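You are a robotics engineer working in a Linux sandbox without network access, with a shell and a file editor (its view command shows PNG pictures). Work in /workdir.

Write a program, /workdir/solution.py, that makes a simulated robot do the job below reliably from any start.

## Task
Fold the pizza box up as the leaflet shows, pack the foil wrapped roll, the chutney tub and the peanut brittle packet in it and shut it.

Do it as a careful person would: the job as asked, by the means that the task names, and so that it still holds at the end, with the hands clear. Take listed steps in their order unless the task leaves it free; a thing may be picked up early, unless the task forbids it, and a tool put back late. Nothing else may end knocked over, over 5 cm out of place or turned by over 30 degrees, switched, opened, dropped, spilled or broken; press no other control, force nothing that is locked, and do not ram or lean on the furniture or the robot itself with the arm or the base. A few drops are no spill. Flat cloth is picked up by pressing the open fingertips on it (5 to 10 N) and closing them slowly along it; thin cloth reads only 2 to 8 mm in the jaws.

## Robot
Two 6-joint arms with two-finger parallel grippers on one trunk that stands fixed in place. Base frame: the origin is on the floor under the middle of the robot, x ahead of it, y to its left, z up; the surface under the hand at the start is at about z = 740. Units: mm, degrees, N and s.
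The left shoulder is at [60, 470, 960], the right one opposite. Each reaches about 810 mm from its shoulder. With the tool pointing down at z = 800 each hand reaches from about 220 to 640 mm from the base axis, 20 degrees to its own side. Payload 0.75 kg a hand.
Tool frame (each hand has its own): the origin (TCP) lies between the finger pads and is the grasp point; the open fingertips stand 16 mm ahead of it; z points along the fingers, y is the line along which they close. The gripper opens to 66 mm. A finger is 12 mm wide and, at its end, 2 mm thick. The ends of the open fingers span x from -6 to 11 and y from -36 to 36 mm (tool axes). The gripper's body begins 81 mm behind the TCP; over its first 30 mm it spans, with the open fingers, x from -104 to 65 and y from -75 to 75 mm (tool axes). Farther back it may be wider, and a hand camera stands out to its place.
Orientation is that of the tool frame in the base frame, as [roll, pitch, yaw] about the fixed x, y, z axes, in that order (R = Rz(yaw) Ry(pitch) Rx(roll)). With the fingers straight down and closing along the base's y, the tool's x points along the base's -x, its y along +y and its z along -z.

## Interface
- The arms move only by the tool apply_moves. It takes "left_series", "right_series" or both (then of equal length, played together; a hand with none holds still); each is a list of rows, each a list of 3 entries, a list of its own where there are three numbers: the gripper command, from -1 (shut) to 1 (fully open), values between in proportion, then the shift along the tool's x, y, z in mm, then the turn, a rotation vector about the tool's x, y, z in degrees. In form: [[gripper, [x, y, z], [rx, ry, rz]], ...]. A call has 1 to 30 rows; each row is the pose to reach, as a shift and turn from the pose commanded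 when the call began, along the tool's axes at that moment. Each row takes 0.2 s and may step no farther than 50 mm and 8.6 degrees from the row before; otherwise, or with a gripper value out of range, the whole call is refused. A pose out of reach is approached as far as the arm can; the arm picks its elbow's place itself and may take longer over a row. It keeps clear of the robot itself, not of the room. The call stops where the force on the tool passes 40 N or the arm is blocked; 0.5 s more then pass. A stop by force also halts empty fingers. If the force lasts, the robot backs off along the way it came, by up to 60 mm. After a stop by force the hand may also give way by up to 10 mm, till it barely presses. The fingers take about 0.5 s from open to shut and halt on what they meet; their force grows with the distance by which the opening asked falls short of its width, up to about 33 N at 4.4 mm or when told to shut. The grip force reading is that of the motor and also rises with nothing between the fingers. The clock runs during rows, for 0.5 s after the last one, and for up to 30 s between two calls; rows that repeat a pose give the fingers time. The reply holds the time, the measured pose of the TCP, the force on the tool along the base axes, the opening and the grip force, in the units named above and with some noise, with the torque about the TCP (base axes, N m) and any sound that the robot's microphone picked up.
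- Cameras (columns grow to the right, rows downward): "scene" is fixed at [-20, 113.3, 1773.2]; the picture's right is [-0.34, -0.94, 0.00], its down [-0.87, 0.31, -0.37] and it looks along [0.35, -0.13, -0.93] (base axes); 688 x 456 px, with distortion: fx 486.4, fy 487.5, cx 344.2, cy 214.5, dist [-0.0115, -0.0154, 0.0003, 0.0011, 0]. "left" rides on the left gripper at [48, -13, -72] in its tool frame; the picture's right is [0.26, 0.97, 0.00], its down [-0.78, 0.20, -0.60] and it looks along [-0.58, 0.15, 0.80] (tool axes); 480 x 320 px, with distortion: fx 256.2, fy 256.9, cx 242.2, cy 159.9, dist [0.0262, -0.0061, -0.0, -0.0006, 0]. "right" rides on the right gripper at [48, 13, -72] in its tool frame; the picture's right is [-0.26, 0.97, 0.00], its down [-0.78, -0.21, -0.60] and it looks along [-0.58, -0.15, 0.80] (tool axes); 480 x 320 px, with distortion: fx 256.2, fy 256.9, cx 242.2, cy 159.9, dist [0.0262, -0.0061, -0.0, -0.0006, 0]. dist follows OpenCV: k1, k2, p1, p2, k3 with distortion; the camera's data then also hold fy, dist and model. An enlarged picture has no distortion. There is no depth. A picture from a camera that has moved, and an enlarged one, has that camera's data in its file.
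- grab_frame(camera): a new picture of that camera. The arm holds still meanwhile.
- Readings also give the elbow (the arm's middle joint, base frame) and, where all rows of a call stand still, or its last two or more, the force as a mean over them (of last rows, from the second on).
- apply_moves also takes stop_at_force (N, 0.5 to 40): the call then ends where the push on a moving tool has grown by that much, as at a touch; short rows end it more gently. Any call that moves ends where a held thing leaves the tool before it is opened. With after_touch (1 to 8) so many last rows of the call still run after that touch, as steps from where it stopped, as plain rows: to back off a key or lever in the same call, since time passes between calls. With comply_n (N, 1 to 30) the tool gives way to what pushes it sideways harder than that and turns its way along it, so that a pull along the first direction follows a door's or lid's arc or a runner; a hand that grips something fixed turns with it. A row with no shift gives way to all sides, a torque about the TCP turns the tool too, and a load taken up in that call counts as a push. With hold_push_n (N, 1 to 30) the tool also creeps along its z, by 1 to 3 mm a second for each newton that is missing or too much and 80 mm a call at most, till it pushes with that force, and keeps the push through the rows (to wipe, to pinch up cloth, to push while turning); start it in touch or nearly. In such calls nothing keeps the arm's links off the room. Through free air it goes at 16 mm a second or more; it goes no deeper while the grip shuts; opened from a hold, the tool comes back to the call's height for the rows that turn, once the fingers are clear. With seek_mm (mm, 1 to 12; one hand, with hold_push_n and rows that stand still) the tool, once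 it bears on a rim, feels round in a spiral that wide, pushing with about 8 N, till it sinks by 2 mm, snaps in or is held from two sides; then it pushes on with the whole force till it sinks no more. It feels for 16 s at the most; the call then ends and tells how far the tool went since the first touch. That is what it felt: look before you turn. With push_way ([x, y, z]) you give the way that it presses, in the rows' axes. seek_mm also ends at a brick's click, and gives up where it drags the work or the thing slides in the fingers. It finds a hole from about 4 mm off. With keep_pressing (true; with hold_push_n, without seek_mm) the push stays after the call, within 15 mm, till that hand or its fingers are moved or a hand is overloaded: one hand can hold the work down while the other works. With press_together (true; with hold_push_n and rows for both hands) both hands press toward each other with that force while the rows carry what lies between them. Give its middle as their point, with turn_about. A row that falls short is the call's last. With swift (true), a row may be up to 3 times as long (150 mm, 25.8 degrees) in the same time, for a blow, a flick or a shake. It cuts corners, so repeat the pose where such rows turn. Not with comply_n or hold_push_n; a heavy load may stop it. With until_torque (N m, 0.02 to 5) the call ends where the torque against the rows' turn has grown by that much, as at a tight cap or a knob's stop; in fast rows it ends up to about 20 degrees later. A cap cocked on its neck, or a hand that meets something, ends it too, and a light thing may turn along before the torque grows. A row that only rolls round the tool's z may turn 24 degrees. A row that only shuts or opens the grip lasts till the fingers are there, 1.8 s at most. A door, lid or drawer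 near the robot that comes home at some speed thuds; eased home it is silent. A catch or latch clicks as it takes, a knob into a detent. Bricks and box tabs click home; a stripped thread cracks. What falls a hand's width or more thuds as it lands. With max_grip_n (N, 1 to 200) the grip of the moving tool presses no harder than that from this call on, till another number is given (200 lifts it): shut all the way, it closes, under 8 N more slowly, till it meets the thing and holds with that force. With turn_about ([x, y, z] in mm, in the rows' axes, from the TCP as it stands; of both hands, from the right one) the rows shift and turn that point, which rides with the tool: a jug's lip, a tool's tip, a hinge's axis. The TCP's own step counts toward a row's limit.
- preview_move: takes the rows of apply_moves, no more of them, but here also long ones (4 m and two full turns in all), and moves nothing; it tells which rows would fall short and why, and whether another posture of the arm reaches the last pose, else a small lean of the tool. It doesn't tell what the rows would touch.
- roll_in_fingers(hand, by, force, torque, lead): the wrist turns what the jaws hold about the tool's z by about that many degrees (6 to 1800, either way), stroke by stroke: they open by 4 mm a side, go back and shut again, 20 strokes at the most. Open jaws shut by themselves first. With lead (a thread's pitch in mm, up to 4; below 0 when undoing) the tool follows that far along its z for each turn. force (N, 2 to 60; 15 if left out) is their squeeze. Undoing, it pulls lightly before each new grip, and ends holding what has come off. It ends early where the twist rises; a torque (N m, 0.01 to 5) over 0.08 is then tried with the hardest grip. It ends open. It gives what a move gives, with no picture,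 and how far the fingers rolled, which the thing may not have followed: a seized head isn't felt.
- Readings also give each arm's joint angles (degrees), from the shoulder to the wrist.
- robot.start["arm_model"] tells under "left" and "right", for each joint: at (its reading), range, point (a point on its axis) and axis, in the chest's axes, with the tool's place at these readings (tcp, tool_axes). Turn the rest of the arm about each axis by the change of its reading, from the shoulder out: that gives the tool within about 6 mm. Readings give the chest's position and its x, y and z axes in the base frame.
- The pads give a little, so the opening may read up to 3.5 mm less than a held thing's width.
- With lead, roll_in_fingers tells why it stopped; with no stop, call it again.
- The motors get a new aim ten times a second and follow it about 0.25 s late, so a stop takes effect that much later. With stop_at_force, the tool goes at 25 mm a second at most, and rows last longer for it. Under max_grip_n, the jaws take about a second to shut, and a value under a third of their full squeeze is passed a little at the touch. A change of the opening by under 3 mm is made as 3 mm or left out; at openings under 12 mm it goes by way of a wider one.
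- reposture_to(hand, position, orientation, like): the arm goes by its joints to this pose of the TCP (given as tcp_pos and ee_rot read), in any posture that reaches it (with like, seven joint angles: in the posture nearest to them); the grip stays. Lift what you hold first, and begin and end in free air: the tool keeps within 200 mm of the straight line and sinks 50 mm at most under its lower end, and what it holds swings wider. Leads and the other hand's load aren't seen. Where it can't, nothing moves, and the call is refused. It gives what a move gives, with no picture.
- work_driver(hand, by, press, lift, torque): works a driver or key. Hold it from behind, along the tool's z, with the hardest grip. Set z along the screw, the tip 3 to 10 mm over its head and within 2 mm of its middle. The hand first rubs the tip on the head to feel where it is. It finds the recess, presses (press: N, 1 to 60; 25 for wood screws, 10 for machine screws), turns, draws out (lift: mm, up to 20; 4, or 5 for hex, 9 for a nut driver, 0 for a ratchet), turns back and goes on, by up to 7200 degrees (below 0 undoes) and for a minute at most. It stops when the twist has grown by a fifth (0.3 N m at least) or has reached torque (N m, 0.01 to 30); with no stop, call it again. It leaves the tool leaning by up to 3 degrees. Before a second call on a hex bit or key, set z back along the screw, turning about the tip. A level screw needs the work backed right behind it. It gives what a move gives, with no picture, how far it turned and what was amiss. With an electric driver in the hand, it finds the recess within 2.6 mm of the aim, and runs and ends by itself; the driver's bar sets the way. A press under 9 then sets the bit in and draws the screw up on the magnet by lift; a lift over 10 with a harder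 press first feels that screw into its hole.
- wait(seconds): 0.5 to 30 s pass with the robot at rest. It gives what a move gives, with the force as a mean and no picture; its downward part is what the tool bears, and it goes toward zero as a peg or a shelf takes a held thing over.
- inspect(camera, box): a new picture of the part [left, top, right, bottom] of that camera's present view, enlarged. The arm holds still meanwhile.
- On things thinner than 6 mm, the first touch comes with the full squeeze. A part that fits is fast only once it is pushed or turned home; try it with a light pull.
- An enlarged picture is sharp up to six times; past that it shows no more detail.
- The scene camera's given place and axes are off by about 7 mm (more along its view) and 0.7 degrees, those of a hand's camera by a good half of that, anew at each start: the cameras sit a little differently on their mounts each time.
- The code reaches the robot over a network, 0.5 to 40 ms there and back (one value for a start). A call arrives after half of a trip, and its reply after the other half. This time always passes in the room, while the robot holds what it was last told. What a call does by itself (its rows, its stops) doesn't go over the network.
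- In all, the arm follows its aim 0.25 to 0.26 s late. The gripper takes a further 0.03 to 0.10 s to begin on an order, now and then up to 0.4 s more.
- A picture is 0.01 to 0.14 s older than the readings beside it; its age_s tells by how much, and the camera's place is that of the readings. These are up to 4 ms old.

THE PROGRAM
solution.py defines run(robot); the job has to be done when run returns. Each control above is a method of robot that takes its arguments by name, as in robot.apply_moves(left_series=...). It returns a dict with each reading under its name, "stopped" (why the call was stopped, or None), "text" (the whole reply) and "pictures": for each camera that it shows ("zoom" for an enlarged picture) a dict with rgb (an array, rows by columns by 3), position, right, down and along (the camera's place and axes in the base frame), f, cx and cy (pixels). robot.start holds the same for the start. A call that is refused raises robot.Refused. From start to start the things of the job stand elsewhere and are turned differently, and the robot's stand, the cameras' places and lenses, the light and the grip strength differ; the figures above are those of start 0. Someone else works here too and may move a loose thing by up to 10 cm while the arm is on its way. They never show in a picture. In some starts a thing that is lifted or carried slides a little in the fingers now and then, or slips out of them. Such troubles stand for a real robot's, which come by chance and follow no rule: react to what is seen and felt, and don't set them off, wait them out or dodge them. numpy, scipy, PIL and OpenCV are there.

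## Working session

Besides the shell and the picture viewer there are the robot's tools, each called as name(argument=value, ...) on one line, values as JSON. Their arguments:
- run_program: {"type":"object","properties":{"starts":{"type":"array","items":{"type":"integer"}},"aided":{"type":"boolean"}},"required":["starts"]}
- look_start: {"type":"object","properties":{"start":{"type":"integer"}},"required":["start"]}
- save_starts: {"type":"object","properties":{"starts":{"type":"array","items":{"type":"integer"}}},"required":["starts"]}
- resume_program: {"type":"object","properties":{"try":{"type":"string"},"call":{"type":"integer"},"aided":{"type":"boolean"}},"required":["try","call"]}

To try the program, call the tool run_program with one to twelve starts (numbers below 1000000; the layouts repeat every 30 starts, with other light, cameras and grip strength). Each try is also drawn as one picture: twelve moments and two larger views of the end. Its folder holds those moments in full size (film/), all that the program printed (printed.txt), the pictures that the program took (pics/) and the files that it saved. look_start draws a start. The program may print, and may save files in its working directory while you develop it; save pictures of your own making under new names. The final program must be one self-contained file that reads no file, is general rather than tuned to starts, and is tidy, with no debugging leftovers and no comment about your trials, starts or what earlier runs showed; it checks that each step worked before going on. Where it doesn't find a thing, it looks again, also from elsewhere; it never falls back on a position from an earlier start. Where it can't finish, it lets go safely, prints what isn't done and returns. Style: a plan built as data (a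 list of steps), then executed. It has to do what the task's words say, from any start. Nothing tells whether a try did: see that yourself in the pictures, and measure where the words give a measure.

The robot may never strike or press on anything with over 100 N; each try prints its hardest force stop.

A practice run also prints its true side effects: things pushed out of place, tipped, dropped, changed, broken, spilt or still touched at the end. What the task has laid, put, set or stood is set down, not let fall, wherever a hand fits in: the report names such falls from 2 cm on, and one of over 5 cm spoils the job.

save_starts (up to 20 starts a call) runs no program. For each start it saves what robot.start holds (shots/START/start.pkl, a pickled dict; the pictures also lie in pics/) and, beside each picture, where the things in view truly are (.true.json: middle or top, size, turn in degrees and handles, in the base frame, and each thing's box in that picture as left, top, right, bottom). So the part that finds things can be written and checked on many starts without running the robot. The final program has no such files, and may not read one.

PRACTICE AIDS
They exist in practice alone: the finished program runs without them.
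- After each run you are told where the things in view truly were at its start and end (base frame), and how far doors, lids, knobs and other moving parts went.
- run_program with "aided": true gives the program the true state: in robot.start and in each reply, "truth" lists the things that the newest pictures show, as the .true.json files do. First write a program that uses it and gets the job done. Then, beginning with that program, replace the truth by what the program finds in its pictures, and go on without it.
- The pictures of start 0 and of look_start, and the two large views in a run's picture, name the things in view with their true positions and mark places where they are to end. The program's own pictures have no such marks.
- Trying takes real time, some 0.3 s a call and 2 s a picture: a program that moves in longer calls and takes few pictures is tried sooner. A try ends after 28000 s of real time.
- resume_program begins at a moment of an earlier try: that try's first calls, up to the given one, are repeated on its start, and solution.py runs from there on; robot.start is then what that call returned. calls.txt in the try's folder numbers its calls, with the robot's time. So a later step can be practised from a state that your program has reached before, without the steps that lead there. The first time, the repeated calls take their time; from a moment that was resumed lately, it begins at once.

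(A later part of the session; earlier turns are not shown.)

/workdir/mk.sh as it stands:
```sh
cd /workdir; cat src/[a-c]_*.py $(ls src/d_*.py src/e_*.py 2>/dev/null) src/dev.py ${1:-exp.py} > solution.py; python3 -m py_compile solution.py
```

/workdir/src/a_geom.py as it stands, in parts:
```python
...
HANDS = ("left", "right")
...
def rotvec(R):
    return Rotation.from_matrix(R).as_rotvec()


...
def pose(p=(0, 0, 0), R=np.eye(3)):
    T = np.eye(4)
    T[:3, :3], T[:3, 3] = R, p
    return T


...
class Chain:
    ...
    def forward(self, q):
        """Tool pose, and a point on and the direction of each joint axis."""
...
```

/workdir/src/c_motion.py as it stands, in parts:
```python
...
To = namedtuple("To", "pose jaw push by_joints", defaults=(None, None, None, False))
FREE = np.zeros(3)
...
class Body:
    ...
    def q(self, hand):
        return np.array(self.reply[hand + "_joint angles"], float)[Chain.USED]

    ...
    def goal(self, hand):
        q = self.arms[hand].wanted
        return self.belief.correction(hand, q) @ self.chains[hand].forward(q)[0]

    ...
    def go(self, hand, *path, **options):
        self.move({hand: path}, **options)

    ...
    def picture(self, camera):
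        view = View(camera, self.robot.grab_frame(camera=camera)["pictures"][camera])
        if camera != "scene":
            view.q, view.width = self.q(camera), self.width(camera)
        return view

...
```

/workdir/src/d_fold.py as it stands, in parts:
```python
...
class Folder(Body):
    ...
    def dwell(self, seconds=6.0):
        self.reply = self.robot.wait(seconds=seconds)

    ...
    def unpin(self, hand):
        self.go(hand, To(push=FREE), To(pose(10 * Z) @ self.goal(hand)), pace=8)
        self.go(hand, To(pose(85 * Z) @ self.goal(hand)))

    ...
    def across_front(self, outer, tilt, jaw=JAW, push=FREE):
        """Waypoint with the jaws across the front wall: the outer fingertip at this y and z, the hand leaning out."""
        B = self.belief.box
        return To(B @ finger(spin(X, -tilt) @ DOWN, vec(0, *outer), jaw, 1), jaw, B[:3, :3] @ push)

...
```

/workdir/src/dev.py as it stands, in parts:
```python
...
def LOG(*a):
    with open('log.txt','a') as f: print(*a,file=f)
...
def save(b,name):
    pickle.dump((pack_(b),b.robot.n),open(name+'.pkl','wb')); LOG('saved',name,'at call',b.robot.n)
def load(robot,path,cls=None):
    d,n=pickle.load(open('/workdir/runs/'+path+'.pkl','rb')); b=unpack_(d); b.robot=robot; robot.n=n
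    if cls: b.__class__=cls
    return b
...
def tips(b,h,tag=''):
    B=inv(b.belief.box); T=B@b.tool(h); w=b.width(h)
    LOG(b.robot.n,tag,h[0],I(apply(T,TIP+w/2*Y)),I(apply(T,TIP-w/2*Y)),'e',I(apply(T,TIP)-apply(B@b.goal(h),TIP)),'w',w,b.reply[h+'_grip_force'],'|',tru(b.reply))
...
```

```bash
cd /workdir && cat src/b_vision.py; cat exp.py; ls; ls runs | tail -5; cat runs/044_start28/log.txt
```

```text
# ---------------------------------------------------------------- pictures

def sample(image, uv):
    return map_coordinates(image, uv.T[::-1], order=1, mode="nearest")


class View:
    """One picture with its camera's data. Edge points are kept undistorted, about the picture's centre."""

    def __init__(self, camera, picture):
        self.camera, self.rgb, self.f = camera, picture["rgb"], picture["f"]
        self.K = np.array([[self.f, 0, picture["cx"]], [0, picture.get("fy", self.f), picture["cy"]], [0, 0, 1.0]])
        self.dist = np.array(picture.get("dist", np.zeros(5)), float)
        axes = np.c_[picture["right"], picture["down"], picture["along"]]
        self.given = pose(picture["position"], Rotation.from_matrix(axes).as_matrix())
        self.smooth = cv2.GaussianBlur(self.rgb.astype(np.float32), (0, 0), 0.7)
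        self.warmth = (self.smooth[..., 0] - self.smooth[..., 2]) / (self.smooth.sum(2) + 20)
        self.q = self.width = None

    def ideal(self, uv):
        if not len(uv):
            return np.zeros((0, 2))
        return cv2.undistortPoints(np.asarray(uv, float).reshape(-1, 1, 2), self.K, self.dist).reshape(-1, 2) * self.f

    def pixels(self, in_camera):
        points = np.asarray(in_camera, float).reshape(-1, 1, 3)
        return cv2.projectPoints(points, np.zeros(3), np.zeros(3), self.K, self.dist)[0].reshape(-1, 2)

    def card_outline(self):
        """Points where brown card borders on the blue table, with outward normals."""
        red, warmth = self.smooth[..., 0], self.warmth
        tint = red - self.smooth[..., 2]
        found = []
        for across, (a, b) in enumerate(((tint[:-1], tint[1:]), (tint[:, :-1], tint[:, 1:]))):
            v, u = np.nonzero(a * b < 0)
            t = a[v, u] / (a[v, u] - b[v, u])
            found.append(np.c_[u + t * across, v + t * (1 - across)])
        uv = np.vstack(found)
        gy, gx = np.gradient(cv2.GaussianBlur(np.clip(warmth, -0.12, 0.12), (0, 0), 1.2))
        n = -np.c_[sample(gx, uv), sample(gy, uv)]
        n /= np.linalg.norm(n, axis=1)[:, None] + 1e-9
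        brown = (warmth > 0.1) & (warmth < 0.3)
        card_red = np.median(red[brown]) if brown.any() else 255
        good = (np.maximum(sample(warmth, uv - 2 * n), sample(warmth, uv - 3.5 * n)) > 0.085)
        good &= np.minimum(sample(warmth, uv + 2 * n), sample(warmth, uv + 3.5 * n)) < -0.07
        good &= (sample(warmth, uv - 5 * n) < 0.33) & (sample(red, uv - 5 * n) > 0.45 * card_red)
        return self.ideal(uv[good]), n[good]

    def dark_outline(self):
        """Points where something black borders on anything lighter, with outward normals."""
        light = self.smooth.sum(2) + 20
        level = np.log(light)
        v, u = np.nonzero(cv2.Canny(np.clip((level - 3) * 60, 0, 255).astype(np.uint8), 25, 60, L2gradient=True))
        gy, gx = np.gradient(level)
        uv, n = np.c_[u, v].astype(float), np.c_[gx[v, u], gy[v, u]]
        n /= np.linalg.norm(n, axis=1)[:, None] + 1e-9
        dark, bright = sample(light, uv - 4 * n), sample(light, uv + 4 * n)
        good = (bright > 1.6 * dark) & (dark < 0.5 * np.percentile(light, 85))
        uv, n, half = uv[good], n[good], (dark + bright)[good] / 2
        for _ in range(3):
            slope = np.maximum(sample(light, uv + n / 2) - sample(light, uv - n / 2), 1)
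            uv = uv + n * np.clip((half - sample(light, uv)) / slope, -1, 1)[:, None]
        return self.ideal(uv), n


def project_edges(points, tangents, f):
    """Ideal pixels and picture normals of edge points given in the camera's frame."""
    xy = points[:, :2] / np.maximum(points[:, 2:], 1)
    way = tangents[:, :2] - xy * tangents[:, 2:]
    way /= np.linalg.norm(way, axis=1)[:, None] + 1e-9
    return xy * f, np.c_[way[:, 1], -way[:, 0]]


def finger_edges(width):
    """Points and tangents along the outline of both fingertips, tool frame."""
    points, tangents = [], []
    for s in (1, -1):
        y = width / 2 + 0.1
        for a, b in (((7.2, y + 2.86, 16), (13.5, y + 14.9, -14)), ((-1.5, y, 16), (6.5, y, 16)),
                     ((-2.3, y, 16), (-14.5, y + 3.5, -19))):
            a, b = vec(*a) * (1, s, 1), vec(*b) * (1, s, 1)
            points += [a + t * (b - a) for t in np.linspace(0.08, 0.92, 25)]
            tangents += [b - a] * 25
    return np.array(points), np.array(tangents)


def placed_edges(poses, which=slice(None)):
    T = np.array(list(poses.values()))[EDGE_OWNERS[which]]
    points = np.einsum("nij,nj->ni", T[:, :3, :3], EDGE_POINTS[which]) + T[:, :3, 3]
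    return points, np.einsum("nij,nj->ni", T[:, :3, :3], EDGE_TANGENTS[which])


def silhouette(view, poses):
    """Edge points on the box's outer outline: indices, ideal pixels, outward normals. Poses: camera frame."""
    points, tangents = placed_edges(poses)
    xy, n = project_edges(points, tangents, view.f)
    border = 80
    origin = view.K[:2, 2] + border
    mask = np.zeros([2 * (size + 2 * border) for size in view.rgb.shape[:2]], np.uint8)

    def corners(name, outline, heights):
        P = apply(poses[name], [(x, y, z) for z in heights for x, y in outline])
        return ((P[:, :2] / np.maximum(P[:, 2:], 10) * view.f + origin) * 32).clip(-1e7, 1e7).astype(np.int32)

    for name, panel in PANELS.items():
        if name == "inner":
            for z in (0, CARD / 2, CARD):
                cv2.fillPoly(mask, [corners(name, panel[3], [z])], 1, shift=4)
        else:
            cv2.fillConvexPoly(mask, cv2.convexHull(corners(name, panel[3], (0, CARD))), 1, shift=4)
        for slot in SLOTS if name == "floor" else ():
            cv2.fillConvexPoly(mask, corners(name, slot, [CARD / 2]), 0, shift=4)

    def bare(p):
        u, v = np.round((p + origin) * 2).clip(-1, 1e6).astype(int).T
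        inside = (u >= 0) & (v >= 0) & (u < mask.shape[1]) & (v < mask.shape[0])
        return inside & (mask[v * inside, u * inside] == 0)

    ahead, behind = bare(xy + n), bare(xy - n)
    which = np.nonzero((ahead != behind) & (points[:, 2] > 15))[0]
    return which, xy[which], np.where(ahead[:, None], n, -n)[which]


def pair(xy, n, other_xy, other_n, radius):
    """For each edge point the nearest like-facing other one, and whether it is near enough."""
    weight = 2 * radius + 3
    far, nearest = cKDTree(np.c_[other_xy, weight * other_n]).query(np.c_[xy, weight * n])
    return nearest, far < 2.5 * radius + 3


def pixel_slopes(points, n, f):
    """How far an edge moves along its normal for each mm that its point moves in the camera's frame."""
    return np.c_[n, -(n * points[:, :2]).sum(1) / points[:, 2]] * f / points[:, 2:]


class Belief:
    """Joint estimate, with covariance, of the arms' and cameras' errors, the box's pose and its crease angles."""
    JOINTS = {"left": slice(0, 6), "right": slice(6, 12)}
    FOOT = {"left": slice(12, 18), "right": slice(18, 24)}
    MOUNT = {"left": slice(24, 30), "right": slice(30, 36), "scene": slice(36, 42)}
    BOX = slice(42, 48)
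    FOLDS = slice(48, 48 + len(CREASES))
    JITTER = slice(FOLDS.stop, FOLDS.stop + 6)

    def __init__(self, chains):
        self.chains = chains
        self.x = np.zeros(self.JITTER.stop)
        joints, foot = [1.0, 1.0, 1.2, 2.5, 2.5, 2.5], [1.5] * 3 + [0.003] * 3
        mount, scene = [3, 3, 4] + [0.005] * 3, [6, 6, 12] + [0.012] * 3
        spread = joints * 2 + foot * 2 + mount * 2 + scene + [1] * 6 + [0.1] * len(CREASES) + [1] * 6
        self.P = np.diag(np.square(spread))

    def reset(self, part, value, spread):
        """Forget what is known about a part of the state and start it anew."""
        self.x[part] = value
        self.P[part, :] = 0
        self.P[:, part] = 0
        self.P[part, part] = np.diag(np.square(np.broadcast_to(spread, self.x[part].shape)))

    def loosen(self, shift, turn):
        """The box may have slid on the table."""
        self.P[self.BOX, self.BOX] += np.diag(np.square([shift, shift, 0.1, 0.001, 0.001, np.radians(turn)]))

    def expect(self, crease, angle, spread):
        i = self.FOLDS.start + CREASES.index(crease)
        self.reset(slice(i, i + 1), angle, spread)

    @property
    def box(self):
        b = self.x[self.BOX]
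        return pose(b[:3], rodrigues([b[3], b[4], 0]) @ rodrigues(b[5] * Z))

    @property
    def angles(self):
        return dict(zip(CREASES, self.x[self.FOLDS]))

    def doubt(self, crease):
        i = self.FOLDS.start + CREASES.index(crease)
        return np.sqrt(self.P[i, i])

    def foot(self, hand):
        shoulder = pose(self.chains[hand].points[1])
        return shoulder @ nudge(self.x[self.FOOT[hand]]) @ inv(shoulder)

    def correction(self, hand, q):
        """Turns a pose as read at joint readings q into the true one."""
        chain = self.chains[hand]
        return self.foot(hand) @ chain.forward(q + self.x[self.JOINTS[hand]])[0] @ inv(chain.forward(q)[0])

    def joints_for(self, hand, goal, q):
        """Joint readings near q at which the tool truly stands at the goal, or None."""
        offsets = self.x[self.JOINTS[hand]]
        true = self.chains[hand].solve(inv(self.foot(hand)) @ goal, q + offsets)
        return None if true is None else true - offsets

    def eye(self, view):
        """True pose of the camera that took a picture."""
        T = view.given @ nudge(self.x[self.MOUNT[view.camera]]) @ nudge(self.x[self.JITTER])
        return T if view.camera == "scene" else self.correction(view.camera, view.q) @ T

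    def eye_slopes(self, view):
        """Shift and turn of the camera, in its own axes, for each entry of the state."""
        G = np.zeros((6, len(self.x)))
        G[:, self.MOUNT[view.camera]] = G[:, self.JITTER] = np.eye(6)
        if view.camera != "scene":
            T = self.eye(view)
            _, points, axes = self.chains[view.camera].forward(view.q)
            back = np.kron(np.eye(2), T[:3, :3].T)
            G[:, self.JOINTS[view.camera]] = back @ np.radians(np.c_[np.cross(axes, T[:3, 3] - points), axes]).T
            lever = np.cross(np.eye(3), T[:3, 3] - points[1]).T
            G[:, self.FOOT[view.camera]] = back @ np.block([[np.eye(3), lever], [np.zeros((3, 3)), np.eye(3)]])
        return G

    def refine(self, measure, radii):
        """Robust Gauss-Newton update; measure(radius) gives misses (px), their slopes and their noise."""
        x0, prior, H = self.x.copy(), inv(self.P), None
        for radius in radii:
            miss, J, noise = measure(radius)
            if len(miss) < 12:
                self.x = x0
                return np.zeros(0)
            w = 1 / (1 + (2 * miss / radius) ** 2) / np.maximum(noise, 2 * radius) ** 2
            H = J.T @ (J * w[:, None]) + prior
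            self.x = self.x - np.linalg.solve(H, J.T @ (w * miss) + prior @ (self.x - x0))
        self.P = inv(H)
        return miss

    def see_fingers(self, view, tool):
        """Learn how a hand's camera sits on its mount from its own fingertips. `tool` is the pose as read."""
        seen, facing = view.dark_outline()
        if len(seen) < 50:
            return 0.0
        points, tangents = finger_edges(view.width)
        middles = np.c_[np.full(len(points), 2), np.sign(points[:, 1]) * (view.width / 2 + 3), np.zeros(len(points))]

        def measure(radius):
            T = inv(view.given @ nudge(self.x[self.MOUNT[view.camera]])) @ tool
            P = apply(T, points)
            xy, n = project_edges(P, tangents @ T[:3, :3].T, view.f)
            n *= np.sign(((xy - project_edges(apply(T, middles), P, view.f)[0]) * n).sum(1))[:, None]
            nearest, good = pair(xy, n, seen, facing, radius)
            slopes = pixel_slopes(P, n, view.f)
            J = np.zeros((len(P), len(self.x)))
            J[:, self.MOUNT[view.camera]] = -np.c_[slopes, np.cross(P, slopes)]
            return ((xy - seen[nearest]) * n).sum(1)[good], J[good], 3.0

        return np.sum(np.abs(self.refine(measure, (25, 15, 10, 6, 4, 2, 1.5, 1.5))) < 0.8) / len(points)

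    def see_box(self, view, reach):
        """Fit the box to a picture, searching `reach` mm wide. Gives the share of the outline that fits."""
        seen, facing = view.card_outline()
        if len(seen) < 30:
            return 0.0
        self.reset(self.JITTER, 0, [0.01] * 3 + [1e-5] * 3 if view.camera == "scene" else [0.5] * 3 + [0.003] * 3)
        scale = view.f / np.linalg.norm(self.eye(view)[:3, 3] - self.box[:3, 3])
        G = self.eye_slopes(view)

        def measure(radius):
            world = inv(self.eye(view))
            box = world @ self.box
            poses = {name: box @ T for name, T in panel_poses(self.angles).items()}
            which, xy, n = silhouette(view, poses)
            if len(which) < 12:
                return [], None, None
            nearest, good = pair(seen, facing, xy, n, radius)
            which, xy, n = which[nearest[good]], xy[nearest[good]], n[nearest[good]]
            P = placed_edges(poses, which)[0]
            slopes = pixel_slopes(P, n, view.f)
            J = -np.c_[slopes, np.cross(P, slopes)] @ G
            J[:, self.BOX] = np.c_[slopes @ world[:3, :3], np.cross(P - box[:3, 3], slopes) @ world[:3, :3]]
            for i, crease in enumerate(CREASES):
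                _, point, axis, _ = PANELS[crease]
                swing = np.cross(poses[crease][:3, :3] @ axis, P - apply(poses[crease], (*point, CARD / 2)))
                J[:, self.FOLDS.start + i] = np.radians((swing * slopes).sum(1)) * CARRIED[EDGE_OWNERS[which], i]
            return ((xy - seen[good]) * n).sum(1), J, 3.0 * max(1, scale)

        radii = [r for r in reach * scale * 0.7 ** np.arange(14) if r > 1.5] + [1.5] * 3
        miss = self.refine(measure, radii)
        return np.sum(np.abs(miss) < max(1.2, scale)) / len(seen)

def main(robot):
    b=load(robot,'041_start28/creased',Folder); bel=b.belief; h='right'
    b.raise_front('left')
    b.unpin(h); b.hold_sides(h); b.picture('scene'); sync(b)
    save(b,'held')
    try: b.lock_front('left')
    except Trouble as e: LOG(e)
    b.picture('scene'); b.picture('left'); b.picture('right')
    save(b,'front')
__pycache__
devlib.py
exp.py
lib0.py
mk.sh
mont.py
pics
runs
shots
solution.py
src
start0
tmp
vis0.py
040_start28
041_start28
042_start28
043_start28
044_start28
167 under l 2,131,4 2,86,49 e 2,0,0 w 64.0 0.0 | 361,-105,741 1 t0 ns=82 fs=82 front=16 inner=80 nfe=84 ffe=86 nbe=86 fbe=87 
169 up l 4,86,42 5,41,88 e 4,0,0 w 64.3 1.4 | front=91 nfe=92 ffe=92 
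175 hold r 24,-61,42 -22,-61,42 e 1,-1,-3 w 45.8 0.0 | 361,-104,741 1 t0 ns=92 fs=90 front=49 nfe=88 ffe=88 
saved held at call 176
177 up l 4,88,41 5,43,86 e 5,1,1 w 64.0 0.1 | front=88 ffe=90 
179 (3, 85) l 4,87,37 4,50,64 e 4,-1,2 w 45.6 0.2 | 362,-106,741 1 t0 front=86 inner=84 nfe=90 nbe=88 fbe=89 
180 (5, 102) l 3,85,36 4,49,54 e 4,-3,3 w 39.7 0.1 | front=89 top=3 inner=97 
181 (8, 120) l 4,85,34 4,54,44 e 4,-3,5 w 33.2 0.5 | top=4 inner=114 
STOP 182 stopped in row 2 (left hand): the held thing left the tool; the commanded pose is now the measured one
183 (12, 138) l 5,82,32 5,61,38 e 5,-6,8 w 21.4 2.4 | 362,-108,741 0 t0 top=6 inner=134 
184 (30, 132) l 3,81,34 3,65,39 e 3,-7,13 w 16.8 7.5 | 361,-109,743 1 t1 top=8 inner=141 nbe=90 fbe=91 
185 (60, 115) l 3,80,35 3,66,38 e 3,-9,16 w 14.5 16.7 | top=16 inner=139 
186 shut l 2,81,33 2,69,34 e 2,-8,13 w 11.8 32.5 | 361,-109,742 1 t0 top=31 inner=133 fbe=89 
187 shut l 3,81,32 3,71,33 e 3,-8,13 w 9.4 33.2 | top=44 inner=128 nbe=89 
saved pinched at call 187
188 off l 2,94,104 2,63,105 e 2,-5,14 w 30.2 0.0 | 360,-108,744 1 t2 front=52 top=19 inner=83 back=2 
saved front at call 191
```

View /workdir/start0/pics/000_scene.png

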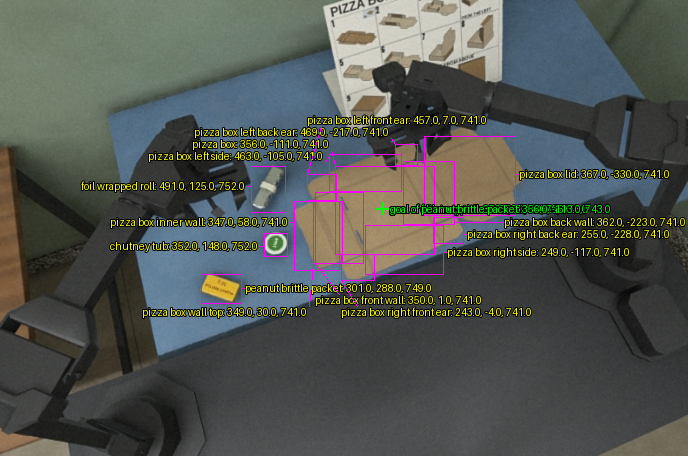

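```bash
cd /workdir && cat > exp.py <<'EOF'

def main(robot):
    b=load(robot,'044_start28/pinched',Folder); bel=b.belief; h='left'
    def at(z,jaw,push=0):
        return b.across_front((80+8,z),0,16,-push*Z)._replace(jaw=jaw)
    b.go(h,at(30,16),To(),pace=5); tips(b,h,'open')
    b.go(h,at(12,16,10),To(),pace=5); tips(b,h,'down')
    b.go(h,at(12,0,10),To(),To(),pace=5); tips(b,h,'shut')
    for i in range(3):
        b.dwell(4); tips(b,h,'dw')
    save(b,'pinched')
    b.go(h,at(12,0,30),To(),To(),pace=5); tips(b,h,'push')
    b.dwell(4); tips(b,h,'dw')
    b.picture('scene'); b.picture('left'); b.picture('right')
EOF
sh mk.sh; cat > lg.sh <<'EOF'
cd /workdir; for d in $(ls -d runs/* | tail -${1:-1}); do echo $d; cat $d/log.txt; done
EOF
```

```text
(no output)
```

resume_program(try="044_start28", call=187, aided=true)

```text
start 28: the program ran to its end; ended at 435 s after 11 calls; force stops 0; side effects: snack box front is still touched; snack box inner is still touched; snack box right back ear is still touched; snack box left back ear is still touched; picture: runs/045_start28/film.png
truly, at the start (base frame, mm): pizza box middle [367.0, -97.0, 741.0], turned -177.0 degrees; foil wrapped roll middle [512.0, 101.0, 752.0], turned -179.0 degrees; pizza box inside top [367.0, -99.0, 743.0], turned -177.0 degrees; chutney tub middle [312.0, 158.0, 752.0], turned 116.0 degrees; peanut brittle packet middle [435.0, 197.0, 749.0], turned -162.0 degrees; pizza box right side middle [260.0, -103.0, 741.0], turned to -0.0 degrees (shut 90.0, open 0.0); pizza box back wall middle [374.0, -209.0, 741.0], turned to -0.0 degrees (shut 90.0, open 0.0); pizza box right back ear middle [267.0, -215.0, 741.0], turned to 0.0 degrees (shut 90.0, open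 0.0); pizza box front wall middle [361.0, 15.0, 741.0], turned to -0.0 degrees (shut 90.0, open 0.0); pizza box left side middle [474.0, -91.0, 741.0], turned to -0.0 degrees (shut 90.0, open 0.0); pizza box right front ear middle [254.0, 9.0, 741.0], turned to -0.0 degrees (shut 90.0, open 0.0); pizza box wall top middle [359.0, 44.0, 741.0], turned to -0.0 degrees (shut 90.0, open 0.0); pizza box left back ear middle [480.0, -202.0, 741.0], turned to 0.0 degrees (shut 90.0, open 0.0); pizza box inner wall middle [357.0, 73.0, 741.0], turned to -0.0 degrees (shut 90.0, open 0.0); pizza box lid middle [380.0, -316.0, 741.0], turned to 0.0 degrees (shut 90.0, open 0.0); pizza box left front ear middle [467.0, 22.0, 741.0], turned to -0.0 degrees (shut 90.0, open 0.0)
truly, at the end (base frame, mm): pizza box middle [361.0, -109.0, 741.0], turned -179.0 degrees; foil wrapped roll middle [512.0, 101.0, 752.0], turned -179.0 degrees; pizza box inside top [361.0, -111.0, 743.0], turned -179.0 degrees; chutney tub middle [312.0, 158.0, 752.0], turned 116.0 degrees; peanut brittle packet middle [435.0, 197.0, 749.0], turned -162.0 degrees; pizza box wall top middle [360.0, -26.0, 794.0], turned to 59.4 degrees (shut 90.0, open 0.0); pizza box inner wall middle [360.0, -29.0, 771.0], turned to 120.0 degrees (shut 90.0, open 0.0); pizza box front wall middle [360.0, -23.0, 767.0], turned to 90.5 degrees (shut 90.0, open 0.0); pizza box right back ear middle [310.0, -194.0, 766.0], turned to 88.3 degrees (shut 90.0, open 0.0); pizza box left back ear middle [414.0, -193.0, 766.0], turned to 88.6 degrees (shut 90.0, open 0.0); pizza box back wall middle [362.0, -222.0, 741.0], turned to 0.1 degrees (shut 90.0, open 0.0); pizza box right side middle [280.0, -110.0, 767.0], turned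 to 91.8 degrees (shut 90.0, open 0.0); pizza box left side middle [442.0, -108.0, 767.0], turned to 91.4 degrees (shut 90.0, open 0.0); pizza box lid middle [364.0, -329.0, 742.0], turned to -0.1 degrees (shut 90.0, open 0.0); pizza box right lid wing middle [267.0, -333.0, 742.0], turned to 0.1 degrees (shut 90.0, open 0.0); pizza box left lid wing middle [461.0, -331.0, 742.0], turned to 0.0 degrees (shut 90.0, open 0.0)
truly, parts that move: pizza box right side turns from 90 (shut) to 0 (open) degrees: -0 at the start, -0 to 92 on the way, 91.8 at the end; pizza box back wall turns from 90 (shut) to 0 (open) degrees: -0 at the start, -0 to 1 on the way, 0.1 at the end; pizza box right back ear turns from 90 (shut) to 0 (open) degrees: 0 at the start, 0 to 90.4 on the way, 88.3 at the end; pizza box front wall turns from 90 (shut) to 0 (open) degrees: -0 at the start, -0 to 90.7 on the way, 90.5 at the end; pizza box left side turns from 90 (shut) to 0 (open) degrees: -0 at the start, -0 to 91.4 on the way, 91.4 at the end; pizza box right front ear turns from 90 (shut) to 0 (open) degrees: -0 at the start, -0 to 91.7 on the way, 90 at the end; pizza box wall top turns from 90 (shut) to 0 (open) degrees: -0 at the start, -0 to 59.4 on the way, 59.4 at the end; pizza box left back ear turns from 90 (shut) to 0 (open) degrees: 0 at the start, 0 to 91.4 on the way, 88.6 at the end
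```

```bash
sh /workdir/lg.sh
```

```text
runs/045_start28
188 open l 2,82,41 2,67,41 e 2,-6,11 w 15.1 3.8 | 361,-109,743 1 t1 ns=92 fs=91 front=89 top=27 inner=126 nfe=90 ffe=90 nbe=89 fbe=90 
189 down l 3,81,28 3,66,29 e 3,-6,17 w 14.9 3.2 | 361,-109,741 1 t0 top=32 inner=131 
190 shut l 3,80,28 3,69,28 e 3,-5,16 w 11.3 24.4 | top=39 
191 dw l 4,80,26 3,72,26 e 3,-4,14 w 8.4 28.1 | top=54 inner=124 
192 dw l 4,80,26 4,72,26 e 4,-4,14 w 8.0 27.4 | top=58 inner=122 
193 dw l 4,80,26 4,72,26 e 4,-4,14 w 8.0 27.0 | 
saved pinched at call 193
194 push l 3,80,26 3,72,26 e 3,-4,14 w 8.0 27.0 | 
195 dw l 3,80,26 3,72,26 e 3,-4,14 w 8.2 27.1 | top=59 
```

```bash
cd /workdir && python3 -c "
import pickle
c=pickle.load(open('runs/045_start28/calls.pkl','rb'))
print(c[6][2]['text'][:1500])
for n,kw,r in c[:8]: print(r['left_tcp_pos'],r['left_contact_force'],r['right_contact_force'])
"; python3 mont.py runs/045_start28 3 1500 || python3 mont.py 045_start28 3 1500; cat mont.py
```

```text
time_s: 429.9
left_tcp_pos: [362.1, -30.5, 787.6]
left_ee_rot: [-176.4, -0.4, 179.6]
left_contact_force: [0.1, 2.6, 28.2]
left_mean force: [0.07, 0.58, 27.17]
left_wrist_torque: [0.48, 0.19, -0.08]
left_grip_width: 8.0
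left_grip_force: 27.0
left_joint angles: [58.1, 58.1, 0.0, 47.6, 2.4, 71.5, 57.0]
left_elbow: [211.2, 227.0, 1067.9]
right_tcp_pos: [368.2, -184.1, 793.2]
right_ee_rot: [179.5, -55.2, 90.7]
right_contact_force: [1.7, 0.9, 6.6]
right_mean force: [1.67, 0.14, 6.81]
right_wrist_torque: [0.03, 0.19, 0.05]
right_grip_width: 46.8
right_grip_force: 0.1
right_joint angles: [21.6, 32.3, 0.0, 123.9, 93.4, 50.0, 28.9]
right_elbow: [255.9, -393.0, 1182.0]
left joints allow a turn about the tool's z of: [230.0, -110.0]
chest position: [-0.4, -0.1, 959.9]
chest axes: [[1.0, 0.0, 0.0004], [0.0, 1.0, -0.0001], [-0.0004, 0.0001, 1.0]]
[361.0, -32.1, 802.7] [-9.7, 15.8, -1.1] [3.7, -0.3, 6.3]
[362.0, -32.4, 790.6] [-0.8, 1.8, 9.8] [3.4, 1.2, 7.0]
[362.0, -31.5, 790.0] [-4.0, 7.7, 10.4] [3.1, -0.6, 6.3]
[362.2, -30.3, 788.2] [2.5, -1.9, 10.6] [3.9, 0.2, 7.2]
[362.3, -30.2, 787.8] [1.9, -1.7, 11.7] [2.6, -0.1, 7.0]
[362.3, -30.2, 787.8] [1.5, -0.3, 11.8] [1.1, 0.6, 7.1]
[362.1, -30.5, 787.6] [0.1, 2.6, 28.2] [1.7, 0.9, 6.6]
[362.2, -30.6, 787.5] [-2.0, 2.3, 27.4] [2.0, 1.1, 7.3]
3
import sys,glob,cv2,numpy as np
# usage: mont.py run cols width idx...
run=glob.glob(f'/workdir/runs/{sys.argv[1]}*')[0]; cols=int(sys.argv[2]); W=int(sys.argv[3])
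fs=sorted(glob.glob(run+'/pics/*.png'))
sel=sys.argv[4:]
if sel and sel[0] in('zoom','left','right','scene'):
    fs=[f for f in fs if f.endswith(sel[0]+'.png')]
    if len(sel)>1: fs=fs[slice(*[int(x) if x else None for x in sel[1].split(':')])]
elif sel: fs=[f for i in sel for f in fs if int(f.split('/')[-1].split('_')[0])==int(i)]
H=W*2//3; ims=[]
for f in fs:
    im=cv2.imread(f); k=min(W/im.shape[1],H/im.shape[0]); im=cv2.resize(im,None,fx=k,fy=k,interpolation=cv2.INTER_AREA if k<1 else cv2.INTER_CUBIC)
    o=np.zeros((H,W,3),np.uint8); o[:im.shape[0],:im.shape[1]]=im[:H,:W]
    o=(255*(o/255)**0.75).astype(np.uint8)
    cv2.putText(o,f.split('/')[-1][:-4],(3,14),0,0.45,(0,255,255),1); ims.append(o)
while len(ims)%cols: ims.append(np.zeros((H,W,3),np.uint8))
cv2.imwrite('/workdir/tmp/a.png',np.vstack([np.hstack(ims[i:i+cols]) for i in range(0,len(ims),cols)]))
print(len(fs))Traceback (most recent call last):
  File "/workdir/mont.py", line 3, in <module>
    run=glob.glob(f'/workdir/runs/{sys.argv[1]}*')[0]; cols=int(sys.argv[2]); W=int(sys.argv[3])
        ~~~~~~~~~~~~~~~~~~~~~~~~~~~~~~~~~~~~~~~~~~^^^
IndexError: list index out of range
```

View /workdir/tmp/a.png

```text
read_image /workdir/tmp/a.png failed: ret.returncode=1, ret.stderr=b'convert: the picture is 4500x1000 pixels; each side may be at most 4096\n'
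```

```bash
cd /workdir && python3 mont.py 045 3 520
```

```text
3
```

View /workdir/tmp/a.png

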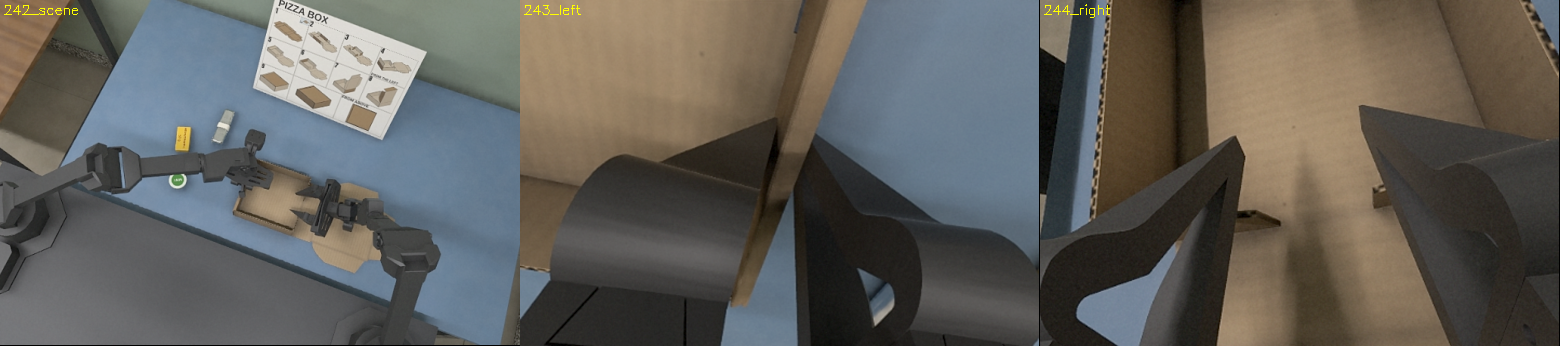

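```bash
cd /workdir && python3 -c "
import pickle,numpy as np
np.set_printoptions(precision=1,suppress=True,linewidth=200)
c=pickle.load(open('runs/044_start28/calls.pkl','rb'))
for i,(n,kw,r) in enumerate(c):
    if 165+i<179 or 165+i>187: continue
    print(165+i,r['time_s'],'L',r['left_tcp_pos'],r['left_contact_force'],'R',r['right_tcp_pos'],r['right_contact_force'])
    for h in ('left','right'):
        if h+'_series' in kw: s=kw[h+'_series']; print('    ',h,len(s),np.array(s[0][1]),np.array(s[0][2]),np.array(s[-1][1]),np.array(s[-1][2]))
    if r['stopped']: print(r['text'][:100], r['stopped'])
"
```

```text
179 397.0 L [368.9, -25.9, 811.7] [-8.1, 11.1, 4.4] R [368.6, -180.6, 793.2] [-1.0, -0.6, 15.1]
     left 4 [-0.6 -7.6  2.1] [-1.7 -0.1  0.6] [ 2.4 -8.7  7.5] [-8.4  0.8  0.8]
180 398.4 L [366.6, -30.6, 807.3] [-7.8, 11.1, 4.0] R [368.6, -180.6, 793.2] [-0.8, -1.8, 16.2]
     left 4 [0.6 0.1 1.7] [-2.2  0.2  0. ] [2.6 0.6 6.8] [-8.9  0.8  0.2]
181 399.9 L [365.6, -30.9, 801.6] [-7.0, 12.8, 5.6] R [368.6, -180.6, 793.2] [-0.7, -1.0, 16.1]
     left 4 [0.6 0.7 1.7] [-2.   0.2  0. ] [2.2 3.1 6.8] [-7.9  0.7  0.2]
182 401.4 L [365.6, -29.7, 797.2] [5.2, -7.2, 1.3] R [368.7, -180.3, 793.6] [-0.7, -0.8, 2.6]
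     left 2 [0.3 2.9 2.8] [-1.5  0.1  0. ] [0.6 5.9 5.5] [-2.9  0.2  0.1]
time_s: 401.4
left_tcp_pos: [365.6, -29.7, 797.2]
left_ee_rot: [-161.5, 0.0, -179.5]
left_contact_fo stopped in row 2 (left hand): the held thing left the tool; the commanded pose is now the measured one
183 402.1 L [365.7, -30.1, 797.3] [2.4, -1.8, -0.1] R [368.7, -181.5, 793.5] [7.7, 3.2, 3.6]
     left 1 [ 3.6 -4.5 -1.2] [ 0.3 -0.3  0.2] [ 3.6 -4.5 -1.2] [ 0.3 -0.3  0.2]
     right 1 [-9.  -6.3 -0.1] [ 0.5 -1.5  0.1] [-9.  -6.3 -0.1] [ 0.5 -1.5  0.1]
184 403.4 L [364.3, -28.6, 798.9] [11.3, -15.8, -5.4] R [368.4, -182.2, 793.5] [7.8, 1.7, 5.7]
     left 1 [ -2.7  -1.1 -11.1] [ 2.  -0.7 -0.1] [ -2.7  -1.1 -11.1] [ 2.  -0.7 -0.1]
185 404.7 L [362.8, -30.8, 799.1] [-8.4, 13.1, 0.8] R [368.3, -182.7, 793.5] [5.9, 2.3, 4.4]
     left 4 [ 3.2  5.3 14.3] [-3.4  0.8  0.1] [ 4.7  6.  16.5] [-9.9  1.4  0.4]
186 406.1 L [361.1, -31.3, 795.4] [-10.4, 14.8, 1.2] R [368.1, -182.9, 793.4] [5.1, 1.9, 5.1]
     left 4 [0.1 1.1 1.1] [-3.6  0.3  0.1] [0.1 2.3 2.1] [-7.2  0.6  0.2]
187 409.6 L [361.3, -30.4, 794.5] [2.0, -2.8, 2.3] R [368.0, -183.2, 793.3] [4.5, 0.9, 7.2]
```

```bash
cd /workdir && cat > exp.py <<'EOF'

def main(robot):
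    b=load(robot,'045_start28/pinched',Folder); bel=b.belief; h='left'
    def err(h,tag):
        arm=b.arms[h]; W=arm.chain.forward(arm.wanted)[0]; M=arm.chain.forward(b.q(h))[0]
        LOG(tag,h,b.q(h)-arm.wanted,M[:3,3]-W[:3,3],np.degrees(rotvec(M[:3,:3]@W[:3,:3].T)),'sent-W',arm.sent[:3,3]-W[:3,3],np.degrees(rotvec(arm.sent[:3,:3]@W[:3,:3].T)))
    b.go(h,To(jaw=30,push=FREE),To(),To(pose(90*Z)@b.goal(h))); b.unpin('right')
    for h in HANDS:
        err(h,'up'); b.go(h,To(pose(40*Z)@b.goal(h))); b.go(h,To(pose(-40*Z)@b.goal(h))); err(h,'down')
        arm=b.arms[h]
        b.reply=robot.reposture_to(hand=h,position=arm.sent[:3,3].tolist(),orientation=Rotation.from_matrix(arm.sent[:3,:3]).as_euler('xyz',degrees=True).tolist(),like=b.reply[h+'_joint angles'])
        err(h,'repost'); LOG(b.reply['time_s'])
        b.go(h,To(pose(40*Z)@b.goal(h))); err(h,'up'); b.go(h,To(pose(-40*Z)@b.goal(h))); err(h,'down')
EOF
sh mk.sh
```

```text
(no output)
```

resume_program(try="045_start28", call=193, aided=true)

```text
start 28: the program ran to its end; ended at 442 s after 13 calls; force stops 0; side effects: none; picture: runs/046_start28/film.png
truly, at the start (base frame, mm): pizza box middle [367.0, -97.0, 741.0], turned -177.0 degrees; foil wrapped roll middle [512.0, 101.0, 752.0], turned -179.0 degrees; pizza box inside top [367.0, -99.0, 743.0], turned -177.0 degrees; chutney tub middle [312.0, 158.0, 752.0], turned 116.0 degrees; peanut brittle packet middle [435.0, 197.0, 749.0], turned -162.0 degrees; pizza box right side middle [260.0, -103.0, 741.0], turned to -0.0 degrees (shut 90.0, open 0.0); pizza box back wall middle [374.0, -209.0, 741.0], turned to -0.0 degrees (shut 90.0, open 0.0); pizza box right back ear middle [267.0, -215.0, 741.0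], turned to 0.0 degrees (shut 90.0, open 0.0); pizza box front wall middle [361.0, 15.0, 741.0], turned to -0.0 degrees (shut 90.0, open 0.0); pizza box left side middle [474.0, -91.0, 741.0], turned to -0.0 degrees (shut 90.0, open 0.0); pizza box right front ear middle [254.0, 9.0, 741.0], turned to -0.0 degrees (shut 90.0, open 0.0); pizza box wall top middle [359.0, 44.0, 741.0], turned to -0.0 degrees (shut 90.0, open 0.0); pizza box left back ear middle [480.0, -202.0, 741.0], turned to 0.0 degrees (shut 90.0, open 0.0); pizza box inner wall middle [357.0, 73.0, 741.0], turned to -0.0 degrees (shut 90.0, open 0.0); pizza box lid middle [380.0, -316.0, 741.0], turned to 0.0 degrees (shut 90.0, open 0.0); pizza box left front ear middle [467.0, 22.0, 741.0], turned to -0.0 degrees (shut 90.0, open 0.0)
truly, at the end (base frame, mm): pizza box middle [361.0, -109.0, 741.0], turned -179.0 degrees; foil wrapped roll middle [512.0, 101.0, 752.0], turned -179.0 degrees; pizza box inside top [361.0, -111.0, 743.0], turned -179.0 degrees; chutney tub middle [312.0, 158.0, 752.0], turned 116.0 degrees; peanut brittle packet middle [435.0, 197.0, 749.0], turned -162.0 degrees; pizza box inner wall middle [359.0, -15.0, 794.0], turned to 82.3 degrees (shut 90.0, open 0.0); pizza box wall top middle [359.0, 9.0, 785.0], turned to 32.2 degrees (shut 90.0, open 0.0); pizza box front wall middle [359.0, -7.0, 762.0], turned to 52.1 degrees (shut 90.0, open 0.0); pizza box right front ear middle [304.0, -24.0, 770.0], turned to 84.1 degrees (shut 90.0, open 0.0); pizza box left front ear middle [415.0, -23.0, 770.0], turned to 86.4 degrees (shut 90.0, open 0.0); pizza box right back ear middle [306.0, -195.0, 770.0], turned to 86.5 degrees (shut 90.0, open 0.0); pizza box left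 back ear middle [418.0, -193.0, 770.0], turned to 86.9 degrees (shut 90.0, open 0.0); pizza box right side middle [277.0, -110.0, 767.0], turned to 84.5 degrees (shut 90.0, open 0.0); pizza box back wall middle [362.0, -221.0, 742.0], turned to 0.0 degrees (shut 90.0, open 0.0); pizza box left side middle [445.0, -108.0, 767.0], turned to 83.9 degrees (shut 90.0, open 0.0); pizza box lid middle [364.0, -328.0, 742.0], turned to -0.1 degrees (shut 90.0, open 0.0)
truly, parts that move: pizza box right side turns from 90 (shut) to 0 (open) degrees: -0 at the start, -0 to 92 on the way, 84.5 at the end; pizza box back wall turns from 90 (shut) to 0 (open) degrees: -0 at the start, -0 to 1 on the way, 0 at the end; pizza box right back ear turns from 90 (shut) to 0 (open) degrees: 0 at the start, 0 to 89.2 on the way, 86.5 at the end; pizza box front wall turns from 90 (shut) to 0 (open) degrees: -0 at the start, -0 to 90.7 on the way, 52.1 at the end; pizza box left side turns from 90 (shut) to 0 (open) degrees: -0 at the start, -0 to 91.8 on the way, 83.9 at the end; pizza box right front ear turns from 90 (shut) to 0 (open) degrees: -0 at the start, -0 to 84.1 on the way, 84.1 at the end; pizza box wall top turns from 90 (shut) to 0 (open) degrees: -0 at the start, -0 to 58.2 on the way, 32.2 at the end; pizza box left back ear turns from 90 (shut) to 0 (open) degrees: 0 at the start, 0 to 89.5 on the way, 86.9 at the end
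```

```bash
sh /workdir/lg.sh
```

```text
runs/046_start28
up left [ 0.3 -1.6 -0.2 -0.  -0.4 -0. ] [ 0.4 -5.1 16.7] [-1.8 -1.2 -0.2] sent-W [ 2.1 -7.  28.5] [-3.  -1.5 -0.2]
down left [ 0.3 -1.1 -0.6  0.3  0.2 -0.3] [-1.1 -4.7 14.7] [-1.5 -0.6 -0.5] sent-W [-0.4 -3.1  4.5] [-0.9 -0.2 -0.2]
repost left [ 0.3  0.1  0.5  0.3 -0.6 -0. ] [-2.9 -1.8 -3.2] [-0.2  0.2 -0.2] sent-W [-0.4 -3.1  4.5] [-0.9 -0.2 -0.2]
435.2
up left [ 0.2 -0.2  0.9  0.3 -1.1 -0. ] [-1.6 -2.3 -2.3] [-0.5 -0.  -0.1] sent-W [ 1.  -5.1 28.4] [-3.  -1.5 -0.2]
down left [ 0.2 -0.2  0.5  0.4 -0.4 -0.3] [-2.4 -1.3 -0.2] [-0.3  0.2 -0.4] sent-W [-0.4 -3.1  4.5] [-0.9 -0.2 -0.2]
up right [-0.6 -0.5 -0.   0.1  0.3 -0.4] [ 2.9 -2.4  4.1] [ 0.4 -0.7 -0.2] sent-W [ 4.5  1.6 12.7] [ 0.9 -1.6 -0. ]
down right [-0.4 -0.3 -0.4  0.4  0.3 -0.5] [ 4.5 -0.2  5. ] [ 0.7 -0.9 -0.2] sent-W [ 1.  -0.5  1.1] [ 0.2 -0.1 -0.4]
repost right [-0.4  0.   0.1  0.3  0.1 -0.4] [ 1.7 -1.8  0.2] [ 0.2 -0.1 -0.3] sent-W [ 1.  -0.5  1.1] [ 0.2 -0.1 -0.4]
439.8
up right [-0.1  0.2  0.7  0.2 -0.3 -0.3] [-1.6 -1.9 -4.3] [-0.3  0.4 -0.3] sent-W [ 3.6  1.1 12.7] [ 0.9 -1.6 -0. ]
down right [-0.1  0.  -0.  -0.1 -0.   0.2] [ 0.3 -0.5 -0.3] [-0.1  0.1 -0.1] sent-W [ 1.  -0.5  1.1] [ 0.2 -0.1 -0.4]
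```

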